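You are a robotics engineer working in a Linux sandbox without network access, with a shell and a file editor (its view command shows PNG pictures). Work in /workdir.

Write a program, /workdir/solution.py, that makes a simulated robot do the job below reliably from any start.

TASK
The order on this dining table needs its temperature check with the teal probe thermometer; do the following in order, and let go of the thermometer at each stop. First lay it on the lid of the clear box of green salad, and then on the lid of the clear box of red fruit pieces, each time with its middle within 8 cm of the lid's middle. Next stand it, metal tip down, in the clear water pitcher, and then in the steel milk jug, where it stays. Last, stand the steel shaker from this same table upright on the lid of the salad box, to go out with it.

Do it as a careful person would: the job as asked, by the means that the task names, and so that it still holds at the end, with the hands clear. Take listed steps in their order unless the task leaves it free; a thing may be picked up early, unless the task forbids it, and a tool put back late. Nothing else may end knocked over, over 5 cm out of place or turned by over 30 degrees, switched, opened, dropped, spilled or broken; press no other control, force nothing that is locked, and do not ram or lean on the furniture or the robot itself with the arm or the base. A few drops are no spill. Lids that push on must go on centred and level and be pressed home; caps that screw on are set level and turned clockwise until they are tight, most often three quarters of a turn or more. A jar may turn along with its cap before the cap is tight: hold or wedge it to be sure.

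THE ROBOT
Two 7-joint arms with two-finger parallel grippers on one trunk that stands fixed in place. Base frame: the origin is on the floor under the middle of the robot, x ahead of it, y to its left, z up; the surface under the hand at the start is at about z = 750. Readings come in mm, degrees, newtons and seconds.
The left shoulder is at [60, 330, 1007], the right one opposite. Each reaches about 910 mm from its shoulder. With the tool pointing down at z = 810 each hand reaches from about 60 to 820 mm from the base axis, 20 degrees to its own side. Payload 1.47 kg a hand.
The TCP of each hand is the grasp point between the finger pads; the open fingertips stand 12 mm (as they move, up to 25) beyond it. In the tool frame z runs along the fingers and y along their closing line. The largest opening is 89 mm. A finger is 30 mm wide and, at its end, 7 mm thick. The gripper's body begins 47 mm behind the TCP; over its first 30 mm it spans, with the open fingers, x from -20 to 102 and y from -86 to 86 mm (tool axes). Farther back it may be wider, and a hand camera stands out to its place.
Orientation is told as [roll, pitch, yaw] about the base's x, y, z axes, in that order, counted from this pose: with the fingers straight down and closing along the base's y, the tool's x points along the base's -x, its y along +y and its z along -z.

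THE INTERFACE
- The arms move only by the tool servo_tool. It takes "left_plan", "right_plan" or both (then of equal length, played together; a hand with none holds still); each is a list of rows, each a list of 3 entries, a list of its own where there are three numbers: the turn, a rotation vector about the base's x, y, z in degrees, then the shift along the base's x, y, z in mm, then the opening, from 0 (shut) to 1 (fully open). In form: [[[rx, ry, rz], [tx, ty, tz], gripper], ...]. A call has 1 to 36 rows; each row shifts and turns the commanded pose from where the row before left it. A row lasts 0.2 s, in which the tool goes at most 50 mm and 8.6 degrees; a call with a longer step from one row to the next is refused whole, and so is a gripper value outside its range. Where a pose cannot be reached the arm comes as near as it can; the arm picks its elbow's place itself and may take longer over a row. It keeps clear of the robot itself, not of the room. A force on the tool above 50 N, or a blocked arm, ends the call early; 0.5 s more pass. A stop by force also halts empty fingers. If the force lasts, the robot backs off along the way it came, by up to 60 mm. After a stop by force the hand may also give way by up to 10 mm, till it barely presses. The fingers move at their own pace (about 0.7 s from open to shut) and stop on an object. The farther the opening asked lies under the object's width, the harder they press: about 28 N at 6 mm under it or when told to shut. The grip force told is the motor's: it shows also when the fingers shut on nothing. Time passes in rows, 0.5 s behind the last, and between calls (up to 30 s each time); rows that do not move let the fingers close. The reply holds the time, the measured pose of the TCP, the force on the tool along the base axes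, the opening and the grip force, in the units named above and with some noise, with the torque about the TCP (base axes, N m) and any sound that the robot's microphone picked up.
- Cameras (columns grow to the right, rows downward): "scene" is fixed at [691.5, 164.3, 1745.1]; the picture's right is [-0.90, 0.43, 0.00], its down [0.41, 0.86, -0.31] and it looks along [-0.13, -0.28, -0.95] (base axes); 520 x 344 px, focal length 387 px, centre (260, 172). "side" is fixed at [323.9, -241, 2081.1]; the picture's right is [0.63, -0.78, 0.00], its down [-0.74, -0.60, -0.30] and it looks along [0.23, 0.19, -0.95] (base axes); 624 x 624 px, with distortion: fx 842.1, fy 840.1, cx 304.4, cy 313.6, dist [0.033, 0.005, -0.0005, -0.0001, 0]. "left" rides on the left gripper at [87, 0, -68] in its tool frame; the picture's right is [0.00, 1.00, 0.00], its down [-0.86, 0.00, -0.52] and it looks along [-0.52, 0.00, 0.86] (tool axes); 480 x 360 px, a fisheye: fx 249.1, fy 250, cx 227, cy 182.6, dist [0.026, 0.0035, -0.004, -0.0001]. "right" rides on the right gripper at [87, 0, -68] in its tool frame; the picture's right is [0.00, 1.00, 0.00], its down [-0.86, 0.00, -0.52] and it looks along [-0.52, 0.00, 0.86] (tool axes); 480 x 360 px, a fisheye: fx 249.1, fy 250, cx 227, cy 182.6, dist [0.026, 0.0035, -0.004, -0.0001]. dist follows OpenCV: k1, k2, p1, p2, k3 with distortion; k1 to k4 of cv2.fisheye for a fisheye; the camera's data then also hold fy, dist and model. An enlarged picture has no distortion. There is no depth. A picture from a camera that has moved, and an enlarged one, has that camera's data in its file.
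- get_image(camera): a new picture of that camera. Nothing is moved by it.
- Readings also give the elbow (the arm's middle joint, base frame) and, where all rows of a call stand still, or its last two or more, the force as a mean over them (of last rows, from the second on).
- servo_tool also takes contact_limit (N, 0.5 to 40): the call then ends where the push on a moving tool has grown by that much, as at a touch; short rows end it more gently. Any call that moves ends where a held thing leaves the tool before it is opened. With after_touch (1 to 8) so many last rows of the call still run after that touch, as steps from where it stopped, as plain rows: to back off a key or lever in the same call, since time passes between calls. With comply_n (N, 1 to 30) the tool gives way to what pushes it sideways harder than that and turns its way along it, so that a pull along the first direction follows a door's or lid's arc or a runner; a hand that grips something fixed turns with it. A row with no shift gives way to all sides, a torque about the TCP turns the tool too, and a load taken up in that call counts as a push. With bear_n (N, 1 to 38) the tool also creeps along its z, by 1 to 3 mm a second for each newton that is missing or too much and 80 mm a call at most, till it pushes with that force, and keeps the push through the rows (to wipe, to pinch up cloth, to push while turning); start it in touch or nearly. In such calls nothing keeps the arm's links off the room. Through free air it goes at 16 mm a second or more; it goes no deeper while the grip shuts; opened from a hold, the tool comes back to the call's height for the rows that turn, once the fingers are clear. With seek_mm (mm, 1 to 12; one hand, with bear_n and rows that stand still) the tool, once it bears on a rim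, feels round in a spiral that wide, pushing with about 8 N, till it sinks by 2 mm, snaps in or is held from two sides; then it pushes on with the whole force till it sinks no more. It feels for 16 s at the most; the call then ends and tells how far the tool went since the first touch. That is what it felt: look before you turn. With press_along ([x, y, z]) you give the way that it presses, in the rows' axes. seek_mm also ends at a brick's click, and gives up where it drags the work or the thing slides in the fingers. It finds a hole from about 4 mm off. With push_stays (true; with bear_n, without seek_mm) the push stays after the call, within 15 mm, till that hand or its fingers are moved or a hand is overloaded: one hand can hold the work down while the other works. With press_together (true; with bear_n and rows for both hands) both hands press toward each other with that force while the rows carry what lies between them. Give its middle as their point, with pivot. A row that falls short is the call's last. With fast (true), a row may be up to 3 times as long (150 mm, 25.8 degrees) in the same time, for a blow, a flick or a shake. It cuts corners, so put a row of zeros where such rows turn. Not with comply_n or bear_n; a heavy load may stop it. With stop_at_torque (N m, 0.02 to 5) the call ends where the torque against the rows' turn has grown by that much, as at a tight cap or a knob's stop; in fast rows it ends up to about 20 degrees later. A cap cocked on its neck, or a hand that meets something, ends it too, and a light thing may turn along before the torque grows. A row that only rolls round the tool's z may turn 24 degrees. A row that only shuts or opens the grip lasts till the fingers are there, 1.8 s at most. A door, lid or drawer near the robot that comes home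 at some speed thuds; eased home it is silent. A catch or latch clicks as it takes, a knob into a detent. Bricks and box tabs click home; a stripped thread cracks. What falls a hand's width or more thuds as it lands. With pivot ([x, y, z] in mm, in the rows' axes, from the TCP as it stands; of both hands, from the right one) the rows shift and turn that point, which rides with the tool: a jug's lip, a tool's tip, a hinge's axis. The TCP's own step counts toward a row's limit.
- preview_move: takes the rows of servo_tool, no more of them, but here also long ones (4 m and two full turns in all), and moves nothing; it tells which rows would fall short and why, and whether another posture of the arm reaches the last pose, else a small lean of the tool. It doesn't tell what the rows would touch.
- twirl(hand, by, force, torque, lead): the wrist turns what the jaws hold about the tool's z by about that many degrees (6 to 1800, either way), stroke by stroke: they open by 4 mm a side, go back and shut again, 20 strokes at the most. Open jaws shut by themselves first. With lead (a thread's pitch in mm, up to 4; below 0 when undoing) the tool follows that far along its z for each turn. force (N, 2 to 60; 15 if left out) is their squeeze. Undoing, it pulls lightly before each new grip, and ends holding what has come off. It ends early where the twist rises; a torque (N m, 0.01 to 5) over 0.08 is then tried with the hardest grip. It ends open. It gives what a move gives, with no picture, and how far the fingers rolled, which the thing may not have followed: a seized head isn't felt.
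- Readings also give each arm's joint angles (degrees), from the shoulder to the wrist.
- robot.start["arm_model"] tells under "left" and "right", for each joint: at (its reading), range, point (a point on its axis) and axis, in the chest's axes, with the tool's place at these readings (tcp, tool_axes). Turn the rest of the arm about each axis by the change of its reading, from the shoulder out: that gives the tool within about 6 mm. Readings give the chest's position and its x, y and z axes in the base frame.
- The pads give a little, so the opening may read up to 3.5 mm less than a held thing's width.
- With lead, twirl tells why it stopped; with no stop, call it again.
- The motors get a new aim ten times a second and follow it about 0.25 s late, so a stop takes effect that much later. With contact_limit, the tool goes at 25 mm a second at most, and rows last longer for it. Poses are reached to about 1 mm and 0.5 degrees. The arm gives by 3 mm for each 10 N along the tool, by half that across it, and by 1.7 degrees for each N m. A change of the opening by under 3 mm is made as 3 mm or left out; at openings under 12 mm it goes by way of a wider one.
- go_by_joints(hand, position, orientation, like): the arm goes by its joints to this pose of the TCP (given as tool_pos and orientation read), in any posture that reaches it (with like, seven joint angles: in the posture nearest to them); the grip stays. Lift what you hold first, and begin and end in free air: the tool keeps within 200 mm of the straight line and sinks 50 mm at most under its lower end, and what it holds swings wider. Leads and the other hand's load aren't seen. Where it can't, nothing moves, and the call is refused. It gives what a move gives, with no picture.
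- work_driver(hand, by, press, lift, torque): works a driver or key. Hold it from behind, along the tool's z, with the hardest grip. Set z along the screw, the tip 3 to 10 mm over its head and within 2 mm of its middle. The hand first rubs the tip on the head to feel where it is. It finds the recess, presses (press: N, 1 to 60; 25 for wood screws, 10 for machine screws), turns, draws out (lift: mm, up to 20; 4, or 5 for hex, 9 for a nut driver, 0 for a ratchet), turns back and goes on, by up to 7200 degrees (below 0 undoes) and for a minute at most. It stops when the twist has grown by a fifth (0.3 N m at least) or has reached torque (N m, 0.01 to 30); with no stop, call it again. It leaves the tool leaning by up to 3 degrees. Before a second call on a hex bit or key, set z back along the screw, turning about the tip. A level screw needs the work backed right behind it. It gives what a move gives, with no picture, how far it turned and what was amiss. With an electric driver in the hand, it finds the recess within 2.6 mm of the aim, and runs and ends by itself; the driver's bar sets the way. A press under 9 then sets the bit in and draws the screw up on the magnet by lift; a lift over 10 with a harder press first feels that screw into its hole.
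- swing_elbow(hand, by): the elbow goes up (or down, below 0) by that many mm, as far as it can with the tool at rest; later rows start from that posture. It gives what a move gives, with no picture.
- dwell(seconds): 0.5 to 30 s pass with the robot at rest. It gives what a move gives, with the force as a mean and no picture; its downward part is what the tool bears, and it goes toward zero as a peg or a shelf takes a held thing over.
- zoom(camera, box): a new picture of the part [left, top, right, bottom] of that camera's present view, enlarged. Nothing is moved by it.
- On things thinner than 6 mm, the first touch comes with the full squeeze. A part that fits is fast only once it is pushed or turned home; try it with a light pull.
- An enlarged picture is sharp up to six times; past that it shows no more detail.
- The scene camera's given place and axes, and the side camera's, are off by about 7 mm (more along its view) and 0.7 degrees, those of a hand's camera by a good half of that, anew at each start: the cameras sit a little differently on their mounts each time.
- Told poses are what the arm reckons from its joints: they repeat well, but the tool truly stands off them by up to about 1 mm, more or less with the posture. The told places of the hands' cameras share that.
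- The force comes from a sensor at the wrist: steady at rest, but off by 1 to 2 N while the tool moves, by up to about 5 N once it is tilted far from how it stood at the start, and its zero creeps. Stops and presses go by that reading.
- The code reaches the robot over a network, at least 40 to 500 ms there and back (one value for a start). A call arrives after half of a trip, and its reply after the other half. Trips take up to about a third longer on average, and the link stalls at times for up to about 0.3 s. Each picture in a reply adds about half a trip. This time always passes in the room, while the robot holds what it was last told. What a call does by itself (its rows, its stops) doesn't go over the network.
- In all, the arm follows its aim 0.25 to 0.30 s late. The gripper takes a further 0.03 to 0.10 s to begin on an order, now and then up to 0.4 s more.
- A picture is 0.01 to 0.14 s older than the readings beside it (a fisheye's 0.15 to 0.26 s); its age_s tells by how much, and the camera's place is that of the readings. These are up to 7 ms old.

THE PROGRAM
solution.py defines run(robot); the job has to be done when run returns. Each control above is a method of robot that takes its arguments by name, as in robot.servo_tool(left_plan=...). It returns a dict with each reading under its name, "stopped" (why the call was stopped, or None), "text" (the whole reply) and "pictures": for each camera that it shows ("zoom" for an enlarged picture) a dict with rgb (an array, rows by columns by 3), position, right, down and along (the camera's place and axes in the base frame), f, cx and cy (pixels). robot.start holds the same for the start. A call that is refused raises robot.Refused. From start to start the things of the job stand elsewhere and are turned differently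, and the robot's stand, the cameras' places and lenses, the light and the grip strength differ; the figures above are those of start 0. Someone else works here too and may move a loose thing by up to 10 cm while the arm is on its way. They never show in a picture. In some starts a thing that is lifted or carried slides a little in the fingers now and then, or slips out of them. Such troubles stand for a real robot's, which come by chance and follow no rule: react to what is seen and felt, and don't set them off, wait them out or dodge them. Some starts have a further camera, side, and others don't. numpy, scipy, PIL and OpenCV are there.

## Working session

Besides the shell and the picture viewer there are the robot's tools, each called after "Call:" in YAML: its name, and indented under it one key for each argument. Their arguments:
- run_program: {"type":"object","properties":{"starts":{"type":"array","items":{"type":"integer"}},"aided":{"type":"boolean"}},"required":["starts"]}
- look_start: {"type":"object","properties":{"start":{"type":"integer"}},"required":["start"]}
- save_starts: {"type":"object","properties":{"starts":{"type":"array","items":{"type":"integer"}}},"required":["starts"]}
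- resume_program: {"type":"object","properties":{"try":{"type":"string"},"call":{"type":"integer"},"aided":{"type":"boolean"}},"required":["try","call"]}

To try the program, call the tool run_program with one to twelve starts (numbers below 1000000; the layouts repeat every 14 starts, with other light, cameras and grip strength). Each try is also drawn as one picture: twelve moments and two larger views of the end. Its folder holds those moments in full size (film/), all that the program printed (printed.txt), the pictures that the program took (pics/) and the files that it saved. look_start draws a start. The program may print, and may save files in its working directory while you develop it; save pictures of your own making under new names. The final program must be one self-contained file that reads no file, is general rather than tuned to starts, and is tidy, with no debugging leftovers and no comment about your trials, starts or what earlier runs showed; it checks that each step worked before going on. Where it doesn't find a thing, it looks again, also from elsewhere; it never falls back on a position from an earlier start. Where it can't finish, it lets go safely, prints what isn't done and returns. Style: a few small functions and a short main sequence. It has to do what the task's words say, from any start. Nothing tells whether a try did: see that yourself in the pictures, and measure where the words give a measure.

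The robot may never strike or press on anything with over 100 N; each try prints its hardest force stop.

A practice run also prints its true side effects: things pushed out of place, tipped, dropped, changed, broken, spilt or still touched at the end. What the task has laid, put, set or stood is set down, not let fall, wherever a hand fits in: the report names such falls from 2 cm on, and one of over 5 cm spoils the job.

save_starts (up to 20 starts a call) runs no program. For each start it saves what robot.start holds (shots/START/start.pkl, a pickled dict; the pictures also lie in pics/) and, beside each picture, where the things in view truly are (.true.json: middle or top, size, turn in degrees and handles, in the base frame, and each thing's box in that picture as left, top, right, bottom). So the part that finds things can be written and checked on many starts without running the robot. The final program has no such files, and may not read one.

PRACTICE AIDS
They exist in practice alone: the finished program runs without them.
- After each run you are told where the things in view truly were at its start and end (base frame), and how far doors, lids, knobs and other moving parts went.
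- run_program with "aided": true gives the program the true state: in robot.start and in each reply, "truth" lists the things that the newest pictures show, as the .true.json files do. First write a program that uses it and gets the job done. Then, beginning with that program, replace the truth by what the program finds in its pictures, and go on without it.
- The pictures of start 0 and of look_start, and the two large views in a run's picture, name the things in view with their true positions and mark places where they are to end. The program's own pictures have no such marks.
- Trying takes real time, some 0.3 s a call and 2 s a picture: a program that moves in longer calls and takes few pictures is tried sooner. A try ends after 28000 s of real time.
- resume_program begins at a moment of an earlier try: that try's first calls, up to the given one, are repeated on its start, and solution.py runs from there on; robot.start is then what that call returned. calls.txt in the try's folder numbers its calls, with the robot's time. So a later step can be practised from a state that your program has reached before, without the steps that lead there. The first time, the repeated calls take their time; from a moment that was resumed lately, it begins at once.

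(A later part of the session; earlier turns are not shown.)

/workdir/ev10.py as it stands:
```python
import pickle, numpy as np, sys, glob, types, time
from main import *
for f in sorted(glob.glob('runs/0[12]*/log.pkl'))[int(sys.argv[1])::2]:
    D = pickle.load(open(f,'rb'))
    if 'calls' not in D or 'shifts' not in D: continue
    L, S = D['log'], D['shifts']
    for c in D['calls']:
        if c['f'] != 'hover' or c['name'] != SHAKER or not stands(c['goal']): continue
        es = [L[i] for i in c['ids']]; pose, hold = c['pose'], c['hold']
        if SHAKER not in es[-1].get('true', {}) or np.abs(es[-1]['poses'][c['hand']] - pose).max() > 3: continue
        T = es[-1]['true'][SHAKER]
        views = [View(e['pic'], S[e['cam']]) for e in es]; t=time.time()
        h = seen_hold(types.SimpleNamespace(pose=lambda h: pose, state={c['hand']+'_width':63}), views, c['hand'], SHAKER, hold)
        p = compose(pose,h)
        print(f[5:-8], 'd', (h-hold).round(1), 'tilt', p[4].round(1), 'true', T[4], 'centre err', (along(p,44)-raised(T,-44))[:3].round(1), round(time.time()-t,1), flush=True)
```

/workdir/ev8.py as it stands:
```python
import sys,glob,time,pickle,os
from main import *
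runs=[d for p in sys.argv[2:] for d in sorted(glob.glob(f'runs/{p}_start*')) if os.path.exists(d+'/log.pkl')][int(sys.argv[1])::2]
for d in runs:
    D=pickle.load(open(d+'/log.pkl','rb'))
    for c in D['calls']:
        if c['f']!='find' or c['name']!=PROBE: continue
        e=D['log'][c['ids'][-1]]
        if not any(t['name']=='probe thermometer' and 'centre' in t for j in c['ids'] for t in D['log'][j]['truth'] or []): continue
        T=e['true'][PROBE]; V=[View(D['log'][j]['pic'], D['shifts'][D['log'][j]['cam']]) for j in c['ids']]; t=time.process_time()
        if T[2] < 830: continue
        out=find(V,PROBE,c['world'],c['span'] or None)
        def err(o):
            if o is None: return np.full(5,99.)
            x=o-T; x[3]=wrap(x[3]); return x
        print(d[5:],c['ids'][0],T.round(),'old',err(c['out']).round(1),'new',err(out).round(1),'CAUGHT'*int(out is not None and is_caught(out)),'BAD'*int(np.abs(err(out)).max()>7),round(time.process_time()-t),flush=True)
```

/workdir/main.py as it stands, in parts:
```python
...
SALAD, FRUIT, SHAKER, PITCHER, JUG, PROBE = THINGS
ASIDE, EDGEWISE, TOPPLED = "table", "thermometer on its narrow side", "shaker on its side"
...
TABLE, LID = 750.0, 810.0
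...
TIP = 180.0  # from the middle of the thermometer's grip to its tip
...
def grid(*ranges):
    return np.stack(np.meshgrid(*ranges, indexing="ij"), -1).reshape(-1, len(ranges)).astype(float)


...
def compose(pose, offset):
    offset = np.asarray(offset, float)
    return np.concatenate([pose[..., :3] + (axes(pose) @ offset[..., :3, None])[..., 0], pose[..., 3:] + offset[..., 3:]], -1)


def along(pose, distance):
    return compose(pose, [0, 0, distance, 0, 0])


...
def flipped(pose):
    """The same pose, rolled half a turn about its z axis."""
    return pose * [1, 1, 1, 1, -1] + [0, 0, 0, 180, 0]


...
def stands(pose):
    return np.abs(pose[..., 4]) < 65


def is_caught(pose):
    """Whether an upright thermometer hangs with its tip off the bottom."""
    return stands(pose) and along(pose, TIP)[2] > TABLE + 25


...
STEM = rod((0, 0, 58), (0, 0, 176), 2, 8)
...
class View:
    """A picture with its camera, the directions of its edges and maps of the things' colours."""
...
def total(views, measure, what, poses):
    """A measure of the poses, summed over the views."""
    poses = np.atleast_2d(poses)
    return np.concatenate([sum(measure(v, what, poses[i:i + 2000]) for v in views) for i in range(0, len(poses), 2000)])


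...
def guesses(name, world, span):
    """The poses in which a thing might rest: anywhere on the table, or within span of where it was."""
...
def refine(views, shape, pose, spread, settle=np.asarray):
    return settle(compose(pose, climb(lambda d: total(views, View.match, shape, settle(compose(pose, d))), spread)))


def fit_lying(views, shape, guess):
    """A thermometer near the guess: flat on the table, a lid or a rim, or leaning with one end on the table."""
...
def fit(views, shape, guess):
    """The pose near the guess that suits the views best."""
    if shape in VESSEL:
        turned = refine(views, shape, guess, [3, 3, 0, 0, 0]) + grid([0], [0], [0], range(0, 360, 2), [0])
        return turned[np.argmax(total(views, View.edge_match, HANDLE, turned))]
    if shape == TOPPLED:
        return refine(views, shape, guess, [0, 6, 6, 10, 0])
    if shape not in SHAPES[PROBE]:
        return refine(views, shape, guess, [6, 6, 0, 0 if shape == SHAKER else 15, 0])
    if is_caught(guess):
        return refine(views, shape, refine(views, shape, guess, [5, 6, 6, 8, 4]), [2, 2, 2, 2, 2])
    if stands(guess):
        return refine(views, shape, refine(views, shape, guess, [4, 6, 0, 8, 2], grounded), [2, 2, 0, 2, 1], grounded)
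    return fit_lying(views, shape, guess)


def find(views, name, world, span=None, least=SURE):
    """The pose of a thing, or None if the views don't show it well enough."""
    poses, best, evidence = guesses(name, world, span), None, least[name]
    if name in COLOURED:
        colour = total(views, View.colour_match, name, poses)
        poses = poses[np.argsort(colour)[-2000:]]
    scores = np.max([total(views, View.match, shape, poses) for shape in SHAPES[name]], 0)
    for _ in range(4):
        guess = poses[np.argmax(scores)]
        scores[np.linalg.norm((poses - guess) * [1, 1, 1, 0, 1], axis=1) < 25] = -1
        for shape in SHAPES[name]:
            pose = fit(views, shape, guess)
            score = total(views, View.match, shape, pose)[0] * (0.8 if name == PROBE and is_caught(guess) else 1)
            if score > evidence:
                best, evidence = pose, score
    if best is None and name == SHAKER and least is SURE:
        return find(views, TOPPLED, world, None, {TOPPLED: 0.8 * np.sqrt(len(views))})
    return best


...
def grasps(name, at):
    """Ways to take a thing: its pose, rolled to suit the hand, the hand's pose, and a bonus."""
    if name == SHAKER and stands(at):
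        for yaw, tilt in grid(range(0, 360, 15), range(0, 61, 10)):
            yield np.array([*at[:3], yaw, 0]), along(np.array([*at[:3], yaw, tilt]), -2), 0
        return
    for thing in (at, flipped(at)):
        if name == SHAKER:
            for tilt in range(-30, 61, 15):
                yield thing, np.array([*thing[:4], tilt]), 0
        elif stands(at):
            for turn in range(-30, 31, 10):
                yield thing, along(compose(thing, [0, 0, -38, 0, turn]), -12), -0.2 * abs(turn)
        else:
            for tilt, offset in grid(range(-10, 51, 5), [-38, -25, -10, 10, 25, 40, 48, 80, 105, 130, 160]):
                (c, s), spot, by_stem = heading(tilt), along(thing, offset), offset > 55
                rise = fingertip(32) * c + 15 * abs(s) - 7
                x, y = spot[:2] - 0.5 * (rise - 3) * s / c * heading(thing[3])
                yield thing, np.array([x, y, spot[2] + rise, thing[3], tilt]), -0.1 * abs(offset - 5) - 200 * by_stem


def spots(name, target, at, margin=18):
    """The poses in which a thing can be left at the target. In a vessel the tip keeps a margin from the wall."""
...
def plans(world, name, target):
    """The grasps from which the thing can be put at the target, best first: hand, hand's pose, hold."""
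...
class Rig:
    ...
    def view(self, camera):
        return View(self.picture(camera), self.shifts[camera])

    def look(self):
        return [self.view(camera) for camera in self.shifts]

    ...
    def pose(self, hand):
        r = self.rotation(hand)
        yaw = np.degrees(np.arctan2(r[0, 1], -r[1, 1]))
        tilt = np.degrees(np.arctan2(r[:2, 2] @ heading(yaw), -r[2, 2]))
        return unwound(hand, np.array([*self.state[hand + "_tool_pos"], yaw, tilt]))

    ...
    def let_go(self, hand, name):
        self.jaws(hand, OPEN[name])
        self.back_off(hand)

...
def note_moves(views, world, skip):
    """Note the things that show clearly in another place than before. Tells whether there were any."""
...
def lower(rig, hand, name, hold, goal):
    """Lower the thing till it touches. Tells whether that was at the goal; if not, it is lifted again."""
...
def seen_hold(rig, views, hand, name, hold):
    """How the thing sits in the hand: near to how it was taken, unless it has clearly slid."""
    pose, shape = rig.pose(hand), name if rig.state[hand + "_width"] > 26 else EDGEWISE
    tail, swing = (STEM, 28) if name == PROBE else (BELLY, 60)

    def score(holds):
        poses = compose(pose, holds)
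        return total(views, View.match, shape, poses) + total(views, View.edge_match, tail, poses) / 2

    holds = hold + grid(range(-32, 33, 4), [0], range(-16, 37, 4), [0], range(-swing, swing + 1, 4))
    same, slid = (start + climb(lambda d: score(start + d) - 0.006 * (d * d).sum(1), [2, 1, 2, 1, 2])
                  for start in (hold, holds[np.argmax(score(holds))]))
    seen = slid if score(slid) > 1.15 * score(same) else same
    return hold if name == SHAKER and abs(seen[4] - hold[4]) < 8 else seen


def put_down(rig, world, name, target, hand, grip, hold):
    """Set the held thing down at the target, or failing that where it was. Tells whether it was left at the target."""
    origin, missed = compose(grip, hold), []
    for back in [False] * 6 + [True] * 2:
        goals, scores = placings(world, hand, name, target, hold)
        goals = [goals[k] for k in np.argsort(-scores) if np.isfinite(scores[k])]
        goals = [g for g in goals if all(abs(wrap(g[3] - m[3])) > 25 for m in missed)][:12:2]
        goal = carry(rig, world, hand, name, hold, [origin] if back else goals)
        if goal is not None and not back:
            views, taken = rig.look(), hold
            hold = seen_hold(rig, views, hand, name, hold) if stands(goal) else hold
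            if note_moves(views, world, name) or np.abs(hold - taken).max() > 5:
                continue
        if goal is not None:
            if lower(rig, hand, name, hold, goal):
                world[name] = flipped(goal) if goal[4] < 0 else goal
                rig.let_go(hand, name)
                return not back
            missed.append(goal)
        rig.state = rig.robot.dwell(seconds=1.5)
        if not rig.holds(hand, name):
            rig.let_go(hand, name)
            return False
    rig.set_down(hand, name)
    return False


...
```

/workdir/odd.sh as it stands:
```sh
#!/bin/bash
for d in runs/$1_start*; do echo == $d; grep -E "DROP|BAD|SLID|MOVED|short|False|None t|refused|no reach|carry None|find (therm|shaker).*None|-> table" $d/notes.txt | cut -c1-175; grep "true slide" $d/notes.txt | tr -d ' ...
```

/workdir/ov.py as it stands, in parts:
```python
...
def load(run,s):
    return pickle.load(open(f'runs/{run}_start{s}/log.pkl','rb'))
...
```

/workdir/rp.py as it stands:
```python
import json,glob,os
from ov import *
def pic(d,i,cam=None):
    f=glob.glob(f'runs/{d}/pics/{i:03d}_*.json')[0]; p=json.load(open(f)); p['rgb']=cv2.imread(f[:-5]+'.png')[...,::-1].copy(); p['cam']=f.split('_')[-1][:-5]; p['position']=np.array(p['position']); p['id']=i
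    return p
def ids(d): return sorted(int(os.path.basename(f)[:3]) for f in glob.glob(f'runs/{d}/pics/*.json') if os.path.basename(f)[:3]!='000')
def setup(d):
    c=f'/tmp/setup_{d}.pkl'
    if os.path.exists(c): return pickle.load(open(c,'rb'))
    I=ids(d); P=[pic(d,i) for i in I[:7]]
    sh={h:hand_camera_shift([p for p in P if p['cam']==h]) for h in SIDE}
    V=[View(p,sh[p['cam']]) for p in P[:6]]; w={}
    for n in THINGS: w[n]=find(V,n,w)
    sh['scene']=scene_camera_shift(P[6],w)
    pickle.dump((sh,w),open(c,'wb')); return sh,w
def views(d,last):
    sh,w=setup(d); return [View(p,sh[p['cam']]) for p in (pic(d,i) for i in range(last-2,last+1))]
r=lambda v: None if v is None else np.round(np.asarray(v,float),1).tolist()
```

```bash
cd /workdir && python - <<'E'
s=open('main.py').read()
def rep(a,b):
    global s
    assert s.count(a)==1,a
    s=s.replace(a,b)
rep("(STEM, 28) if name == PROBE","(STEM, 20) if name == PROBE")
rep("grid(range(-32, 33, 4), [0], range(-16, 37, 4), [0]","grid(range(-20, 21, 4), [0], range(-16, 21, 4), [0]")
rep("""    origin, missed = compose(grip, hold), []
""","""    origin, taken, missed = compose(grip, hold), hold, []
""")
rep("""            views, taken = rig.look(), hold
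            hold = seen_hold(rig, views, hand, name, hold) if stands(goal) else hold
            if note_moves(views, world, name) or np.abs(hold - taken).max() > 5:
                continue
        if goal is not None:
            if lower(rig, hand, name, hold, goal):
                world[name] = flipped(goal) if goal[4] < 0 else goal
                rig.let_go(hand, name)
                return not back
            missed.append(goal)
""","""            views, planned = rig.look(), hold
            hold = seen_hold(rig, views, hand, name, taken) if stands(goal) else hold
            if note_moves(views, world, name) or np.abs(hold - planned).max() > 5:
                continue
        if goal is not None and lower(rig, hand, name, hold, goal):
            world[name] = flipped(goal) if goal[4] < 0 else goal
            rig.let_go(hand, name)
            return not back
        missed += goals[:1] if goal is None else [goal]
""")
open('main.py','w').write(s)
E
cp main.py main_v27.py; cat main.py dbg.py > solution.py; (timeout 500 python ev10.py 0 > /tmp/a.txt & timeout 500 python ev10.py 1 > /tmp/b.txt; wait); cat /tmp/a.txt /tmp/b.txt | wc -l; cat /tmp/a.txt /tmp/b.txt | grep -v "d \[0. 0. 0. 0. 0.\]"
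```

```text
66
025_start74 d [ 1.1 -1.5 -0.2  0.8 34.3] tilt 34.3 true 33.0 centre err [ 1.3 -0.5  3.2] 1.0
```

Call:
run_program:
  starts: [124,125,126,127,128,129,130,131,132,133,134,116]
  aided: true

```text
start 124: the program ran to its end; ended at 392 s after 155 calls; force stops 0; side effects: none; picture: runs/035_start124/film.png
truly, at the start (base frame, mm): probe thermometer middle [460.0, -138.0, 760.0], turned -76.0 degrees; salad box middle [639.0, 139.0, 780.0], turned 73.0 degrees; fruit box middle [413.0, 53.0, 780.0], turned -173.0 degrees; water pitcher top [590.0, -250.0, 754.0], turned -100.0 degrees; oregano shaker middle [490.0, 280.0, 815.0], turned 0.0 degrees; water pitcher middle [590.0, -279.0, 830.0], turned 0.0 degrees
truly, at the end (base frame, mm): probe thermometer middle [708.0, -95.0, 859.0], turned 151.0 degrees; salad box middle [639.0, 139.0, 780.0], turned 73.0 degrees; fruit box middle [413.0, 53.0, 780.0], turned -173.0 degrees; oregano shaker middle [640.0, 138.0, 875.0], turned -19.0 degrees; water pitcher middle [590.0, -279.0, 830.0], turned 0.0 degrees

start 125: the program ran to its end; ended at 323 s after 154 calls; force stops 0; side effects: none; picture: runs/035_start125/film.png
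truly, at the start (base frame, mm): probe thermometer middle [312.0, -4.0, 760.0], turned -85.0 degrees; salad box middle [603.0, 82.0, 780.0], turned 132.0 degrees; fruit box middle [446.0, 31.0, 780.0], turned -108.0 degrees; water pitcher top [490.0, -300.0, 754.0], turned -100.0 degrees; oregano shaker middle [390.0, 230.0, 815.0], turned 0.0 degrees; water pitcher middle [490.0, -329.0, 830.0], turned 0.0 degrees
truly, at the end (base frame, mm): probe thermometer middle [750.0, -74.0, 859.0], turned -171.0 degrees; salad box middle [603.0, 82.0, 780.0], turned 132.0 degrees; fruit box middle [446.0, 31.0, 780.0], turned -108.0 degrees; oregano shaker middle [606.0, 78.0, 875.0], turned -21.0 degrees; water pitcher middle [490.0, -329.0, 830.0], turned 0.0 degrees

start 126: the program ran to its end; ended at 458 s after 206 calls; force stops 0; side effects: none; picture: runs/035_start126/film.png
truly, at the start (base frame, mm): probe thermometer middle [474.0, -134.0, 760.0], turned 77.0 degrees; salad box middle [868.0, 10.0, 780.0], turned 90.0 degrees; fruit box middle [598.0, 7.0, 780.0], turned -86.0 degrees; oregano shaker middle [490.0, 230.0, 815.0], turned 0.0 degrees; water pitcher middle [590.0, -329.0, 830.0], turned 0.0 degrees
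truly, at the end (base frame, mm): probe thermometer middle [800.0, -157.0, 859.0], turned 179.0 degrees; salad box middle [868.0, 10.0, 780.0], turned 90.0 degrees; fruit box middle [598.0, 7.0, 780.0], turned -86.0 degrees; water pitcher top [590.0, -300.0, 754.0], turned -100.0 degrees; oregano shaker middle [865.0, 9.0, 875.0], turned -65.0 degrees; water pitcher middle [590.0, -329.0, 830.0], turned 0.0 degrees

start 127: the program ran to its end; ended at 431 s after 192 calls; force stops 0; side effects: none; picture: runs/035_start127/film.png
truly, at the start (base frame, mm): probe thermometer middle [428.0, -186.0, 760.0], turned -176.0 degrees; salad box middle [810.0, 47.0, 780.0], turned -125.0 degrees; fruit box middle [384.0, 50.0, 780.0], turned 0.0 degrees; water pitcher top [540.0, -300.0, 754.0], turned -100.0 degrees; oregano shaker middle [440.0, 230.0, 815.0], turned 0.0 degrees; water pitcher middle [540.0, -329.0, 830.0], turned 0.0 degrees; milk jug middle [652.0, 49.0, 825.0], turned 4.0 degrees
truly, at the end (base frame, mm): probe thermometer middle [642.0, 75.0, 859.0], turned -150.0 degrees; salad box middle [810.0, 47.0, 780.0], turned -125.0 degrees; fruit box middle [384.0, 50.0, 780.0], turned 0.0 degrees; water pitcher top [540.0, -300.0, 754.0], turned -100.0 degrees; oregano shaker middle [815.0, 49.0, 875.0], turned -82.0 degrees; water pitcher middle [540.0, -328.0, 830.0], turned 0.0 degrees

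start 128: the program ran to its end; ended at 421 s after 169 calls; force stops 0; side effects: none; picture: runs/035_start128/film.png
truly, at the start (base frame, mm): probe thermometer middle [408.0, -43.0, 760.0], turned -6.0 degrees; salad box middle [572.0, 67.0, 780.0], turned 68.0 degrees; fruit box middle [380.0, 123.0, 780.0], turned -56.0 degrees; water pitcher top [540.0, -200.0, 754.0], turned -100.0 degrees; oregano shaker middle [440.0, 330.0, 815.0], turned 0.0 degrees; water pitcher middle [540.0, -229.0, 830.0], turned 0.0 degrees; milk jug middle [778.0, 134.0, 825.0], turned 60.0 degrees
truly, at the end (base frame, mm): probe thermometer middle [553.0, -198.0, 857.0], turned 10.0 degrees; salad box middle [572.0, 67.0, 780.0], turned 68.0 degrees; fruit box middle [380.0, 123.0, 780.0], turned -56.0 degrees; oregano shaker middle [440.0, 330.0, 815.0], turned 0.0 degrees; water pitcher middle [540.0, -229.0, 830.0], turned 0.0 degrees
Stopped: I can't get hold of the thermometer where it is. Not done: thermometer to the milk jug, shaker to the salad box

start 129: the program ran to its end; ended at 340 s after 151 calls; force stops 0; side effects: none; picture: runs/035_start129/film.png
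truly, at the start (base frame, mm): probe thermometer middle [315.0, -222.0, 760.0], turned 95.0 degrees; salad box middle [748.0, 107.0, 780.0], turned 48.0 degrees; fruit box middle [417.0, 84.0, 780.0], turned 115.0 degrees; water pitcher top [490.0, -250.0, 754.0], turned -100.0 degrees; oregano shaker middle [390.0, 280.0, 815.0], turned 0.0 degrees; water pitcher middle [490.0, -279.0, 830.0], turned 0.0 degrees; milk jug middle [657.0, -163.0, 825.0], turned -1.0 degrees
truly, at the end (base frame, mm): probe thermometer middle [651.0, -129.0, 859.0], turned 141.0 degrees; salad box middle [748.0, 107.0, 780.0], turned 48.0 degrees; fruit box middle [417.0, 84.0, 780.0], turned 115.0 degrees; water pitcher top [490.0, -250.0, 754.0], turned -100.0 degrees; oregano shaker middle [750.0, 108.0, 875.0], turned -110.0 degrees; water pitcher middle [490.0, -279.0, 830.0], turned 0.0 degrees

start 130: the program ran to its end; ended at 371 s after 193 calls; force stops 0; side effects: none; picture: runs/035_start130/film.png
truly, at the start (base frame, mm): probe thermometer middle [378.0, -152.0, 760.0], turned -111.0 degrees; salad box middle [676.0, 75.0, 780.0], turned -155.0 degrees; fruit box middle [534.0, 20.0, 780.0], turned 88.0 degrees; water pitcher top [540.0, -300.0, 754.0], turned -100.0 degrees; oregano shaker middle [440.0, 230.0, 815.0], turned 0.0 degrees; water pitcher middle [540.0, -329.0, 830.0], turned 0.0 degrees
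truly, at the end (base frame, mm): probe thermometer middle [715.0, -161.0, 859.0], turned -179.0 degrees; salad box middle [676.0, 75.0, 780.0], turned -155.0 degrees; fruit box middle [534.0, 20.0, 780.0], turned 88.0 degrees; water pitcher top [540.0, -300.0, 754.0], turned -100.0 degrees; oregano shaker middle [679.0, 75.0, 875.0], turned -34.0 degrees; water pitcher middle [540.0, -329.0, 830.0], turned 0.0 degrees

start 131: the program ran to its end; ended at 331 s after 153 calls; force stops 0; side effects: none; picture: runs/035_start131/film.png
truly, at the start (base frame, mm): probe thermometer middle [464.0, -211.0, 760.0], turned 0.0 degrees; salad box middle [512.0, -32.0, 780.0], turned -122.0 degrees; fruit box middle [358.0, 105.0, 780.0], turned 178.0 degrees; oregano shaker middle [440.0, 230.0, 815.0], turned 0.0 degrees; water pitcher middle [540.0, -329.0, 830.0], turned 0.0 degrees
truly, at the end (base frame, mm): probe thermometer middle [819.0, -121.0, 859.0], turned -170.0 degrees; salad box middle [512.0, -32.0, 780.0], turned -122.0 degrees; fruit box middle [358.0, 105.0, 780.0], turned 178.0 degrees; water pitcher top [540.0, -300.0, 754.0], turned -100.0 degrees; oregano shaker middle [514.0, -32.0, 875.0], turned -30.0 degrees; water pitcher middle [540.0, -329.0, 830.0], turned 0.0 degrees

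start 132: the program ran to its end; ended at 418 s after 190 calls; force stops 0; side effects: none; picture: runs/035_start132/film.png
truly, at the start (base frame, mm): probe thermometer middle [410.0, -175.0, 760.0], turned 92.0 degrees; salad box middle [687.0, 56.0, 780.0], turned 117.0 degrees; fruit box middle [375.0, 42.0, 780.0], turned -139.0 degrees; water pitcher top [540.0, -300.0, 754.0], turned -100.0 degrees; oregano shaker middle [440.0, 230.0, 815.0], turned 0.0 degrees; water pitcher middle [540.0, -329.0, 830.0], turned 0.0 degrees
truly, at the end (base frame, mm): probe thermometer middle [724.0, -184.0, 859.0], turned 168.0 degrees; salad box middle [687.0, 56.0, 780.0], turned 117.0 degrees; fruit box middle [375.0, 42.0, 780.0], turned -139.0 degrees; water pitcher top [539.0, -298.0, 754.0], turned -100.0 degrees; oregano shaker middle [687.0, 59.0, 875.0], turned -30.0 degrees; water pitcher middle [539.0, -327.0, 830.0], turned 0.0 degrees

start 133: the program ran to its end; ended at 334 s after 155 calls; force stops 0; side effects: none; picture: runs/035_start133/film.png
truly, at the start (base frame, mm): probe thermometer middle [460.0, -42.0, 760.0], turned -85.0 degrees; salad box middle [661.0, 113.0, 780.0], turned 103.0 degrees; fruit box middle [350.0, 112.0, 780.0], turned -102.0 degrees; oregano shaker middle [390.0, 280.0, 815.0], turned 0.0 degrees; water pitcher middle [490.0, -279.0, 830.0], turned 0.0 degrees; milk jug middle [598.0, -83.0, 825.0], turned 11.0 degrees
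truly, at the end (base frame, mm): probe thermometer middle [584.0, -53.0, 859.0], turned 151.0 degrees; salad box middle [661.0, 113.0, 780.0], turned 103.0 degrees; fruit box middle [350.0, 112.0, 780.0], turned -102.0 degrees; oregano shaker middle [659.0, 108.0, 875.0], turned -21.0 degrees; water pitcher middle [490.0, -279.0, 830.0], turned 0.0 degrees

start 134: the program ran to its end; ended at 381 s after 181 calls; force stops 0; side effects: none; picture: runs/035_start134/film.png
truly, at the start (base frame, mm): probe thermometer middle [492.0, -8.0, 760.0], turned 5.0 degrees; salad box middle [587.0, 184.0, 780.0], turned 138.0 degrees; fruit box middle [402.0, 164.0, 780.0], turned 118.0 degrees; water pitcher top [490.0, -200.0, 754.0], turned -100.0 degrees; oregano shaker middle [390.0, 330.0, 815.0], turned 0.0 degrees; water pitcher middle [490.0, -229.0, 830.0], turned 0.0 degrees; milk jug middle [731.0, -11.0, 825.0], turned 120.0 degrees
truly, at the end (base frame, mm): probe thermometer middle [698.0, -23.0, 859.0], turned 158.0 degrees; salad box middle [587.0, 184.0, 780.0], turned 138.0 degrees; fruit box middle [402.0, 164.0, 780.0], turned 118.0 degrees; oregano shaker middle [586.0, 188.0, 875.0], turned -21.0 degrees; water pitcher middle [490.0, -229.0, 830.0], turned 0.0 degrees

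start 116: the program ran to its end; ended at 377 s after 167 calls; force stops 0; side effects: none; picture: runs/035_start116/film.png
truly, at the start (base frame, mm): probe thermometer middle [378.0, -152.0, 760.0], turned -111.0 degrees; salad box middle [676.0, 75.0, 780.0], turned -155.0 degrees; fruit box middle [534.0, 20.0, 780.0], turned 88.0 degrees; water pitcher top [540.0, -300.0, 754.0], turned -100.0 degrees; oregano shaker middle [440.0, 230.0, 815.0], turned 0.0 degrees; water pitcher middle [540.0, -329.0, 830.0], turned 0.0 degrees; milk jug middle [750.0, -171.0, 825.0], turned 65.0 degrees
truly, at the end (base frame, mm): probe thermometer middle [715.0, -157.0, 859.0], turned 176.0 degrees; salad box middle [676.0, 75.0, 780.0], turned -155.0 degrees; fruit box middle [534.0, 20.0, 780.0], turned 88.0 degrees; oregano shaker middle [679.0, 78.0, 875.0], turned -5.0 degrees; water pitcher middle [540.0, -328.0, 830.0], turned 0.0 degrees
```

```bash
cd /workdir; ./odd.sh 035; echo; tail -n +22 runs/035_start128/notes.txt | cut -c1-200
```

```text
== runs/035_start116
    move left short by [-1.3, -1.7, -9.8, -0.1, 0.2] stopped in row 10 (left hand): the force on the tool changed by as much as was asked; the commanded pose now l 54.1 t 74.0
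  pick False width 54.1 (76.4s)
    find thermometer [10, 11, 12] [372.5, -273.1, 765.2, 71.1, 99.5] ev [1.6, 1.07, 0.04] err [0.7, -1.7, 5.2, 2.0, 9.5] BAD (11.2s)
== runs/035_start124
== runs/035_start125
    find thermometer [57, 58, 59] [721.0, -74.7, 915.5, 20.2, 26.9] ev [0.07, 0.46, 0.86] err [-0.3, 3.0, 1.0, 12.8, -0.6] BAD (5.9s)
== runs/035_start126
    refused {'hand': 'left', 'position': [441.21019394269854, 180.6448844534851, 1100.0], 'orientation': [0.0, 49.99999999999999, -134.99999999999997], 'like': [21.39485001484
    find thermometer [57, 58, 59] [785.6, -191.6, 916.0, 109.4, 90.0] ev [0.95, 0.07, 0.13] err [15.4, -34.6, 2.1, 111.2, 61.5] BAD (17.5s)
  placed False (0.0s)
thermometer -> milk jug: None t=343 (1.3s)
thermometer -> water pitcher: None t=343 (1.2s)
thermometer -> table: ('left', [729.4, -32.4, 936.8, -70.6, 45.0], [104.7, -0.0, 134.1, 0.0, -135.0]) t=359 (34.6s)
    find thermometer [60, 61, 62] [771.6, -152.7, 913.7, 14.6, 28.1] ev [0.8, 0.44, 0.53] err [1.4, 4.3, -0.2, 16.4, -0.4] BAD (4.8s)
  pick False width 53.9 (16.6s)
    find thermometer [63, 64, 65] [771.7, -152.9, 913.6, 14.3, 28.2] ev [0.78, 0.43, 0.52] err [1.5, 4.1, -0.3, 16.1, -0.3] BAD (5.7s)
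  pick False width 53.9 (14.6s)
== runs/035_start127
    refused {'hand': 'left', 'position': [326.67545226989137, -188.50194886996945, 1100.0], 'orientation': [0.0, 30.000000000000018, -176.61778074192262], 'like': [62.78237600
    find thermometer [44, 45, 46] [626.0, 33.3, 916.0, 285.5, 90.0] ev [0.93, 0.06, 0.03] err [6.9, -23.1, 1.7, -109.2, 62.2] BAD (8.4s)
  placed False (0.0s)
  pick False width 53.9 (17.6s)
== runs/035_start128
    move right short by [52.7, -148.0, 170.4, -89.7, -44.9] stopped in row 9 (right hand): the held thing left the tool; the commanded pose is now the measured one 0.0 t 210.7
  carry None width 0.0 (12.7s)
    move right short by [-0.4, 0.5, -0.2, -0.0, -0.0] stopped in row 4 (right hand): the held thing left the tool; the commanded pose is now the measured one 7.6 t 259.2
  pick False width 53.6 (95.1s)
thermometer -> milk jug: None t=336 (0.1s)
thermometer -> water pitcher: None t=336 (0.1s)
thermometer -> table: None t=336 (0.1s)
thermometer -> milk jug: None t=367 (0.0s)
thermometer -> water pitcher: None t=367 (0.0s)
thermometer -> table: None t=367 (0.0s)
    find milk jug [58, 60, 62, 59, 61, 63] [752.9, 148.5, 900.0, 350.0, 0.0] ev [0.03, 1.07, 1.0, 0.28, 0.87, -0.01] err [0.0, 0.1, 0.0, 19.7, 0.0] BAD (0.9s)
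thermometer -> milk jug: None t=405 (0.0s)
thermometer -> water pitcher: None t=405 (0.0s)
thermometer -> table: None t=405 (0.0s)
Stopped: I can't get hold of the thermometer where it is. Not done: thermometer to the milk jug, shaker to the salad box
== runs/035_start129
== runs/035_start130
    SLID [-0.7, -0.1, 1.6, 1.2, -5.7] (0.5s)
    still False [53] (0.0s)
  pick False width 88.8 (51.5s)
    move right short by [-0.9, -0.8, -3.7, -0.2, 0.0] stopped in row 3 (right hand): the held thing left the tool; the commanded pose is now the measured one 0.0 t 311.4
  pick False width 88.8 (66.3s)
== runs/035_start131
== runs/035_start132
    still False [10] (0.5s)
  pick False width 54.0 (68.3s)
    move left short by [0.5, 0.4, -4.3, -0.0, -0.0] stopped in row 6 (left hand): the force on the tool changed by as much as was asked; the commanded pose now li 31.9 t 128.0
    move right short by [0.2, 0.2, 0.4, 0.1, 0.1] stopped in row 3 (right hand): the held thing left the tool; the commanded pose is now the measured one 0.0 t 227.7
  pick False width 54.0 (85.6s)
    SLID [-1.3, 1.0, 1.1, 1.5, -5.3] (0.4s)
    SLID [-0.5, -0.1, 3.4, 1.6, -6.9] (0.5s)
    true slide -1.5 0.8 6.6 -0.0 6.8
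== runs/035_start133
== runs/035_start134
    move right short by [-0.2, 0.2, -0.3, -0.0, 0.3] stopped in row 3 (right hand): the held thing left the tool; the commanded pose is now the measured one 0.0 t 187.3
  pick False width 53.8 (88.4s)
    SLID [-0.2, -0.6, 4.0, 0.5, -8.0] (0.4s)
    SLID [-0.6, -0.9, 4.5, 0.9, -7.7] (0.5s)

  lower True off [0.8, 0.6, 7.1, -0.0, -0.3] (16.8s)
    find thermometer [24, 25, 26] [385.7, 102.9, 820.0, 99.3, 90.0] ev [1.73, 0.49, 0.32] err [0.5, -0.5, 0.0, -0.1, 0.0] (6.5s)
  placed True (0.0s)
thermometer -> water pitcher: ('right', [393.5, 55.3, 840.1, 99.3, 50.0], [15.6, 0.0, 49.9, 0.0, 40.0]) t=184 (53.1s)
    find thermometer [27, 28, 29] [385.1, 105.4, 820.0, 98.7, 90.0] ev [1.11, 1.12, 1.23] err [-0.2, 2.1, 0.0, -0.7, 0.0] (5.4s)
    still True [30] (0.0s)
  pick True width 32.0 (73.4s)
    move right short by [52.7, -148.0, 170.4, -89.7, -44.9] stopped in row 9 (right hand): the held thing left the tool; the commanded pose is now the measured one 0.0 t 210.7
  carry None width 0.0 (12.7s)
    find thermometer [31, 32, 33] [460.0, 30.7, 760.0, 81.0, 90.0] ev [0.9, 1.4, 1.61] err [0.2, 2.2, 0.0, 1.3, 0.0] (6.3s)
thermometer -> water pitcher: ('right', [453.1, -13.3, 781.5, 81.0, 35.0], [24.1, -0.0, 43.1, 0.0, 55.0]) t=234 (36.5s)
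    find thermometer [34, 35, 36] [459.7, 30.2, 760.0, 80.8, 90.0] ev [0.94, 1.49, 1.56] err [-0.2, 1.7, 0.0, 1.1, 0.0] (8.9s)
    still True [37] (0.1s)
    move right short by [-0.4, 0.5, -0.2, -0.0, -0.0] stopped in row 4 (right hand): the held thing left the tool; the commanded pose is now the measured one 7.6 t 259.2
  pick False width 53.6 (95.1s)
    find thermometer [38, 39, 40] [465.5, 29.3, 760.0, 92.7, 90.0] ev [1.0, 1.49, 1.47] err [-0.3, 1.7, 0.0, 0.2, 0.0] (12.9s)
thermometer -> water pitcher: ('left', [467.4, -9.3, 778.5, -87.3, -5.0], [-36.9, 0.0, 21.8, 0.0, -85.0]) t=286 (52.0s)
    find thermometer [41, 42, 43] [467.1, 28.6, 760.0, 92.3, 90.0] ev [1.75, 0.72, 0.97] err [1.3, 1.1, 0.0, -0.3, 0.0] (9.3s)
    still True [44] (0.1s)
  pick True width 32.0 (76.7s)
  carry [584.7, -190.9, 917.3, 370.0, -25.6] width 32.0 (18.2s)
    true slide [-2.2, 1.0, 0.0, 1.3, -0.4]
  lower True off [-0.3, -0.6, 6.0, -0.0, -0.2] (43.5s)
    find thermometer [48, 49, 50] [582.4, -191.4, 914.2, 189.8, 27.8] ev [1.48, 0.94, 1.15] err [-0.3, 1.0, 2.4, -0.8, -1.0] (15.4s)
  placed True (0.0s)
thermometer -> milk jug: None t=336 (0.1s)
thermometer -> water pitcher: None t=336 (0.1s)
thermometer -> table: None t=336 (0.1s)
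    find salad box [51, 53, 55, 52, 54, 56] [570.9, 68.3, 810.0, 68.7, 0.0] ev [0.37, 0.2, 0.35, 0.38, 0.04, 0.13] err [-1.1, 1.3, 0.0, 0.7, 0.0] (0.7s)
    find fruit box [51, 53, 55, 52, 54, 56] [381.9, 124.9, 810.0, 34.9, 0.0] ev [0.45, 0.2, 0.12, 0.49, 0.0, 0.24] err [1.9, 1.9, 0.0, 0.9, 0.0] (1.0s)
    find shaker [51, 53, 55, 52, 54, 56] [440.5, 330.5, 859.0, 0.0, 0.0] ev [1.09, 0.18, 1.23, 0.0, 0.09, 0.01] err [0.5, 0.5, 0.0, 0.0, 0.0] (1.4s)
    find water pitcher [51, 53, 55, 52, 54, 56] [541.3, -198.3, 910.0, 270.0, 0.0] ev [0.52, 0.66, 0.48, 0.69, 0.76, 0.47] err [1.3, 1.7, 0.0, 0.0, 0.0] (2.4s)
    find milk jug [51, 53, 55, 52, 54, 56] [752.8, 149.1, 900.0, 332.0, 0.0] ev [0.0, 1.05, 1.01, 0.27, 0.92, 0.03] err [-0.0, 0.7, 0.0, 1.7, 0.0] (0.9s)
    find thermometer [51, 53, 55, 52, 54, 56] [584.1, -189.5, 911.8, 187.3, 29.4] ev [0.52, 0.24, 0.14, 1.36, 0.81, 1.02] err [1.4, 3.0, 0.1, -3.3, 0.5] (13.3s)
thermometer -> milk jug: None t=367 (0.0s)
thermometer -> water pitcher: None t=367 (0.0s)
thermometer -> table: None t=367 (0.0s)
    find salad box [58, 60, 62, 59, 61, 63] [571.0, 67.4, 810.0, 68.7, 0.0] ev [0.38, 0.21, 0.34, 0.35, 0.04, 0.11] err [-1.0, 0.4, 0.0, 0.7, 0.0] (0.7s)
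    find fruit box [58, 60, 62, 59, 61, 63] [381.2, 125.6, 810.0, 33.7, 0.0] ev [0.49, 0.21, 0.12, 0.46, 0.0, 0.25] err [1.2, 2.6, 0.0, -0.3, 0.0] (0.8s)
    find shaker [58, 60, 62, 59, 61, 63] [440.6, 330.4, 859.0, 0.0, 0.0] ev [1.1, 0.19, 1.22, 0.0, 0.08, 0.01] err [0.6, 0.4, 0.0, 0.0, 0.0] (0.9s)
    find water pitcher [58, 60, 62, 59, 61, 63] [541.6, -198.7, 910.0, 270.0, 0.0] ev [0.52, 0.65, 0.48, 0.7, 0.8, 0.44] err [1.6, 1.3, 0.0, 0.0, 0.0] (2.1s)
    find milk jug [58, 60, 62, 59, 61, 63] [752.9, 148.5, 900.0, 350.0, 0.0] ev [0.03, 1.07, 1.0, 0.28, 0.87, -0.01] err [0.0, 0.1, 0.0, 19.7, 0.0] BAD (0.9s)
    find thermometer [58, 60, 62, 59, 61, 63] [584.0, -189.8, 912.0, 187.4, 29.3] ev [0.55, 0.24, 0.17, 1.39, 0.81, 0.99] err [1.3, 2.7, 0.3, -3.2, 0.4] (10.5s)
thermometer -> milk jug: None t=405 (0.0s)
thermometer -> water pitcher: None t=405 (0.0s)
thermometer -> table: None t=405 (0.0s)
```

View /workdir/runs/035_start128/film.png

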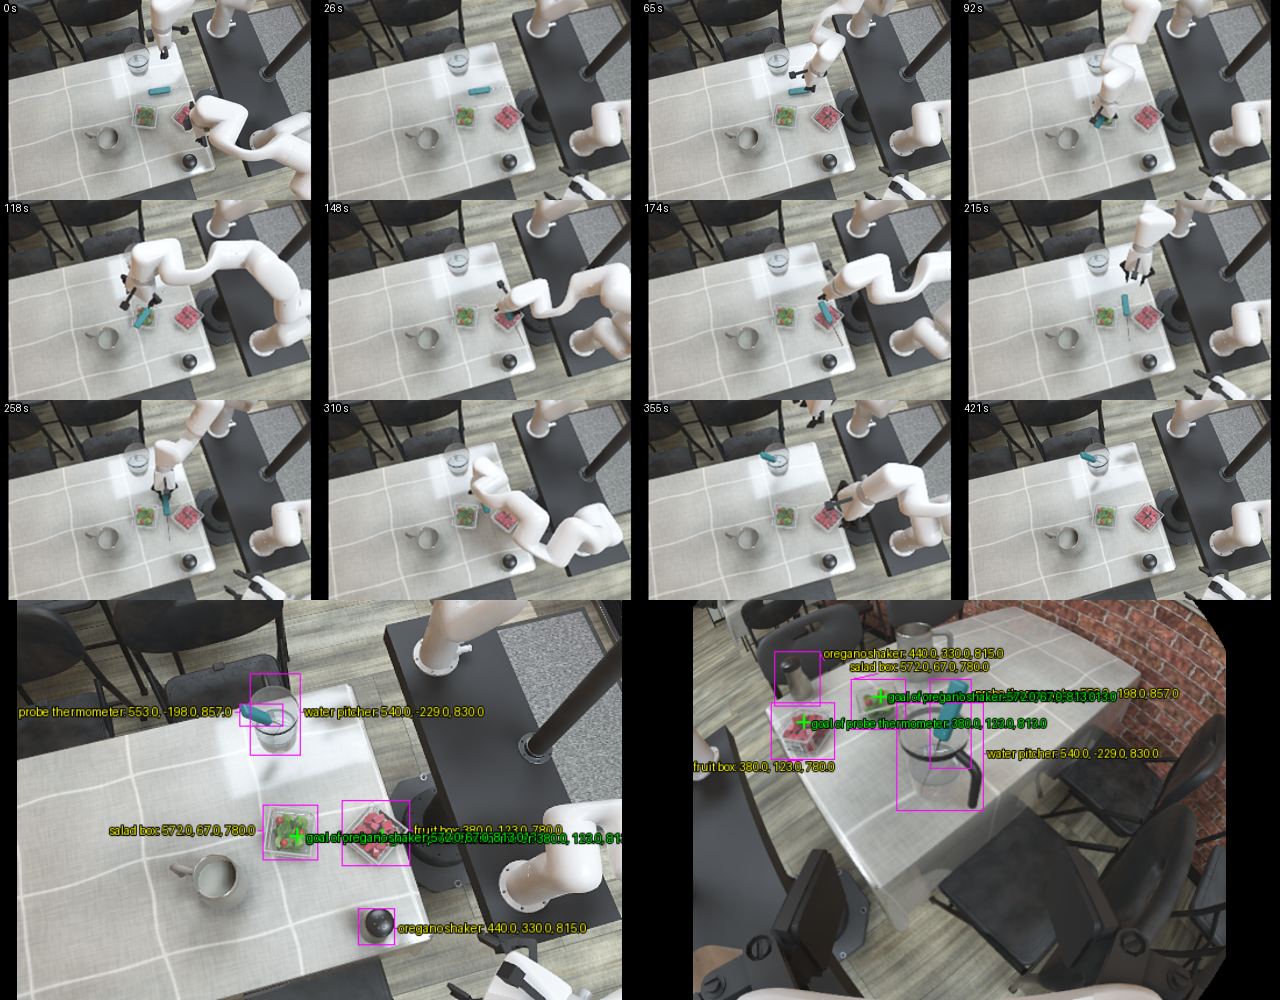

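```bash
cd /workdir && cat > cov.py <<'E'
from rp import *
W={}
if os.path.exists('worlds14.pkl'): W=pickle.load(open('worlds14.pkl','rb'))
else:
    for d in sorted(glob.glob('runs/028_start*')+glob.glob('runs/035_start*')):
        k=int(d.split('start')[1])%14
        if k in W: continue
        D=pickle.load(open(d+'/log.pkl','rb')); W[k]=[c for c in D['calls'] if c['f']=='find'][6]['world']
    pickle.dump(W,open('worlds14.pkl','wb'))
if __name__=='__main__':
  for k in sorted(W)[int(sys.argv[1])::2]:
    w=dict(W[k]); s=''
    for p in spots(PROBE,PITCHER,w[PITCHER],5)[:36:2]:
        w[PROBE]=p
        for t,c in ((JUG,'J'),(PITCHER,'p'),(ASIDE,'a')):
            if plans(w,PROBE,t): break
        else: c='-'
        s+=c
    print(k,r(w[PITCHER][:2]),s,flush=True)
E
(python cov.py 0 > /tmp/a.txt & python cov.py 1 > /tmp/b.txt; wait; sort -n /tmp/a.txt /tmp/b.txt); python ov.py 035:126:57 035:127:44
```

```text
0 [589.9, -299.4] JJJJJJJ------JJJJJ
1 [543.9, -299.8] JJJJJJJJJJJJJJJJJJ
2 [543.9, -198.2] JJJJJJJJJ---JJJJJJ
3 [492.9, -249.8] JJJJJJJJJJJJJJJJJJ
4 [544.2, -297.4] JJJJJJJJJJJJJJJJJJ
5 [541.4, -298.5] JJJJJJJJJJJJJJJJJJ
6 [540.1, -299.2] JJJJJJJJJJJJJJJJJJ
7 [491.8, -250.5] JJJJJJJJJJJJJJJJJJ
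8 [488.6, -199.0] JJJJJJJJJJJJJJJJJJ
9 [540.2, -199.6] JJJJJJJJJ---JJJJJJ
10 [541.8, -300.1] JJJJJJJJJJJJJJJJJJ
11 [540.0, -299.4] JJJJJJJJJJJJJJJJJJ
12 [590.4, -248.4] JJJJJJJ------JJJJJ
13 [490.6, -297.6] JJJJJJJJJJJJJJJJJJ
035:126:57 {'left': array([-2. ,  0.5, -8.1]), 'right': array([-2.5,  3. , -1.3]), 'scene': array([-17.3,  -0.8,  -3.8])}
[[0.14, 0.28, 0.4], [0.83, 0.06, 0.06]]
035:127:44 {'left': array([ 0.6,  2.4, -3.3]), 'right': array([ 3.5, -0.2, -5.3]), 'scene': array([-2.7,  4.5,  1. ])}
[[0.2, 1.16, 0.05], [0.41, 0.03, 0.03]]
```

View /workdir/v/ov.png

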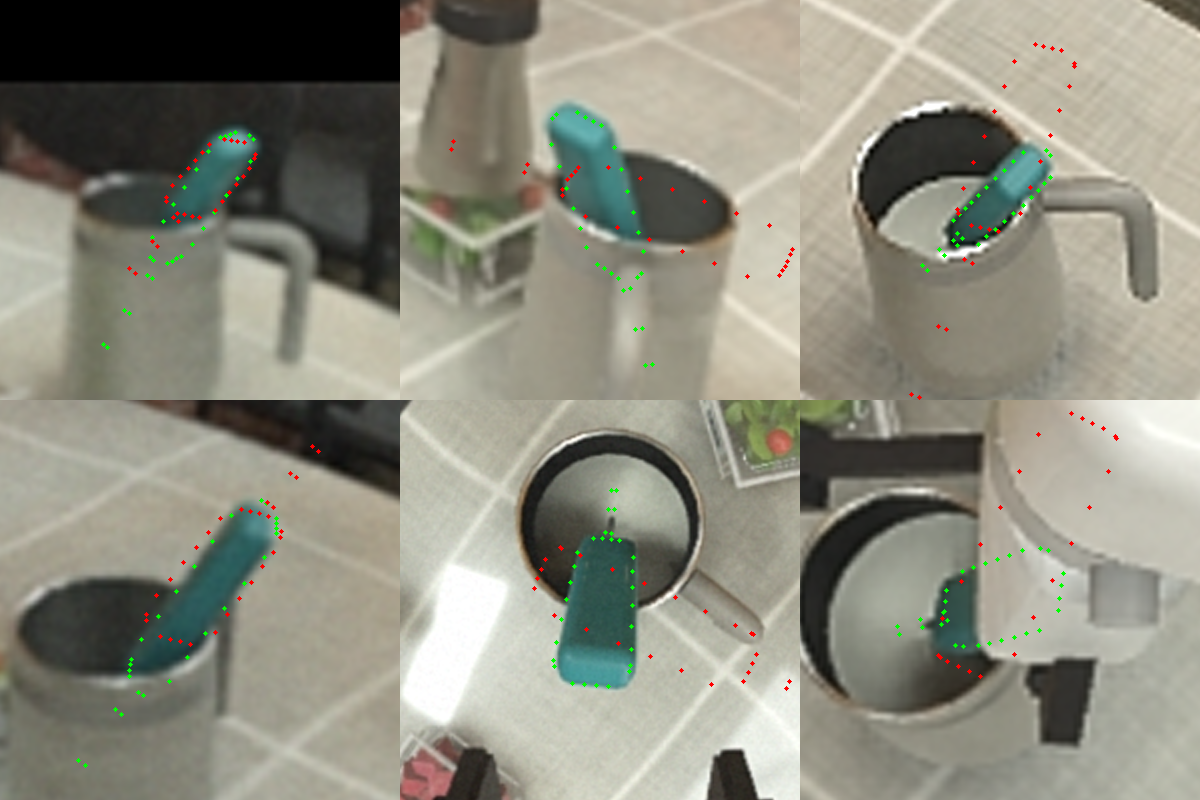

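```bash
cd /workdir && python - <<'E'
s=open('main.py').read()
def rep(a,b):
    global s
    assert s.count(a)==1,a
    s=s.replace(a,b)
rep('''    """Whether an upright thermometer hangs with its tip off the bottom."""
    return stands(pose) and along(pose, TIP)[2] > TABLE + 25
''','''    """Whether the thermometer is up at a vessel's rim with its tip off the bottom."""
    return pose[2] > LID + 40 and along(pose, TIP)[2] > TABLE + 25
''')
rep('''    if is_caught(guess):
        return refine(views, shape, refine(views, shape, guess, [5, 6, 6, 8, 4]), [2, 2, 2, 2, 2])
    if stands(guess):
        return refine(views, shape, refine(views, shape, guess, [4, 6, 0, 8, 2], grounded), [2, 2, 0, 2, 1], grounded)
    return fit_lying(views, shape, guess)
''','''    if not stands(guess):
        return fit_lying(views, shape, guess)
    if is_caught(guess):
        return refine(views, shape, refine(views, shape, guess, [5, 6, 6, 8, 4]), [2, 2, 2, 2, 2])
    return refine(views, shape, refine(views, shape, guess, [4, 6, 0, 8, 2], grounded), [2, 2, 0, 2, 1], grounded)
''')
rep('''    for _ in range(4):
        guess = poses[np.argmax(scores)]
''','''    for favour in (0, 0, 0, 0.6):  # in the last round for upright poses, which a vessel half hides
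        guess = poses[np.argmax(scores + favour * stands(poses))]
''')
rep("(0.8 if name == PROBE and is_caught(guess) else 1)","(0.75 if name == PROBE and is_caught(guess) else 1)")
rep('''            for turn in range(-30, 31, 10):
                yield thing, along(compose(thing, [0, 0, -38, 0, turn]), -12), -0.2 * abs(turn)
''','''            for turn in range(-90, 91, 10):
                yield thing, along(compose(thing, [0, 0, -38, 0, turn]), -12), -0.2 * abs(turn) - 60 * (abs(turn) > 30)
''')
open('main.py','w').write(s)
E
(python cov.py 0 > /tmp/a.txt & python cov.py 1 > /tmp/b.txt; wait; sort -n /tmp/a.txt /tmp/b.txt)
cat > t4.py <<'E'
from rp import *
for run,s,i in (('035',126,57),('035',127,44)):
    D=load(run,s); c=next(c for c in D['calls'] if c['f']=='find' and c['ids'][0]==i); V=[view(D,j) for j in c['ids']]
    P=guesses(PROBE,c['world'],None); col=total(V,View.colour_match,PROBE,P); k=np.argsort(col)[-2000:]
    print('standing kept',stands(P[k]).sum(),'cut',col[k[0]],'best standing',col[stands(P)].max())
    print(r(find(V,PROBE,c['world'])),r(D['log'][c['ids'][-1]]['true'][PROBE]))
E
python t4.py
```

```text
0 [589.9, -299.4] JJJJJJJJJJJJJJJJJJ
1 [543.9, -299.8] JJJJJJJJJJJJJJJJJJ
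2 [543.9, -198.2] JJJJJJJJJpppJJJJJJ
3 [492.9, -249.8] JJJJJJJJJJJJJJJJJJ
4 [544.2, -297.4] JJJJJJJJJJJJJJJJJJ
5 [541.4, -298.5] JJJJJJJJJJJJJJJJJJ
6 [540.1, -299.2] JJJJJJJJJJJJJJJJJJ
7 [491.8, -250.5] JJJJJJJJJJJJJJJJJJ
8 [488.6, -199.0] JJJJJJJJJJJJJJJJJJ
9 [540.2, -199.6] JJJJJJJJJJJJJJJJJJ
10 [541.8, -300.1] JJJJJJJJJJJJJJJJJJ
11 [540.0, -299.4] JJJJJJJJJJJJJJJJJJ
12 [590.4, -248.4] JJJJJJJJJJJJJJJJJJ
13 [490.6, -297.6] JJJJJJJJJJJJJJJJJJ
standing kept 48 cut 0.2284836 best standing 1.3450682
[772.3, -151.4, 915.1, 10.3, 27.2] [770.2, -157.1, 913.9, -1.8, 28.5]
standing kept 32 cut 0.23109075 best standing 1.7808306
[620.1, 56.1, 913.9, 36.1, 28.0] [619.0, 56.4, 914.3, 34.7, 27.8]
```

```bash
cd /workdir && sed -i 's/for favour in (0, 0, 0, 0.6):/for favour in (0, 0, 0, 0, 0.6):/' main.py && cp main.py main_v28.py && (cat main.py dbg.py; echo; echo "STEPS = STEPS[3:]") > solution.py; grep -n " 32[0-9]\.\| 33[0-9]\." runs/035_start128/calls.txt | tr '\n' ';'; (timeout 560 python ev8.py 0 017 018 019 020 021 028 035 > /tmp/a.txt & timeout 560 python ev8.py 1 017 018 019 020 021 028 035 > /tmp/b.txt; wait); cat /tmp/a.txt /tmp/b.txt | wc -l; tail -qn1 /tmp/a.txt /tmp/b.txt | cut -c1-30; grep -hE "BAD|CAUGHT" /tmp/a.txt /tmp/b.txt
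```

```text
132:132 327.9 s servo_tool;133:133 329.8 s servo_tool;134:134 331.0 s servo_tool;135:135 335.5 s servo_tool;136:136 335.8 s get_image;137:137 336.2 s get_image;138:138 336.6 s get_image;0Traceback (most recent call last):
  File "/workdir/ev8.py", line 6, in <module>
    for c in D['calls']:
             ~^^^^^^^^^
KeyError: 'calls'
Traceback (most recent call last):
  File "/workdir/ev8.py", line 6, in <module>
    for c in D['calls']:
             ~^^^^^^^^^
KeyError: 'calls'
```

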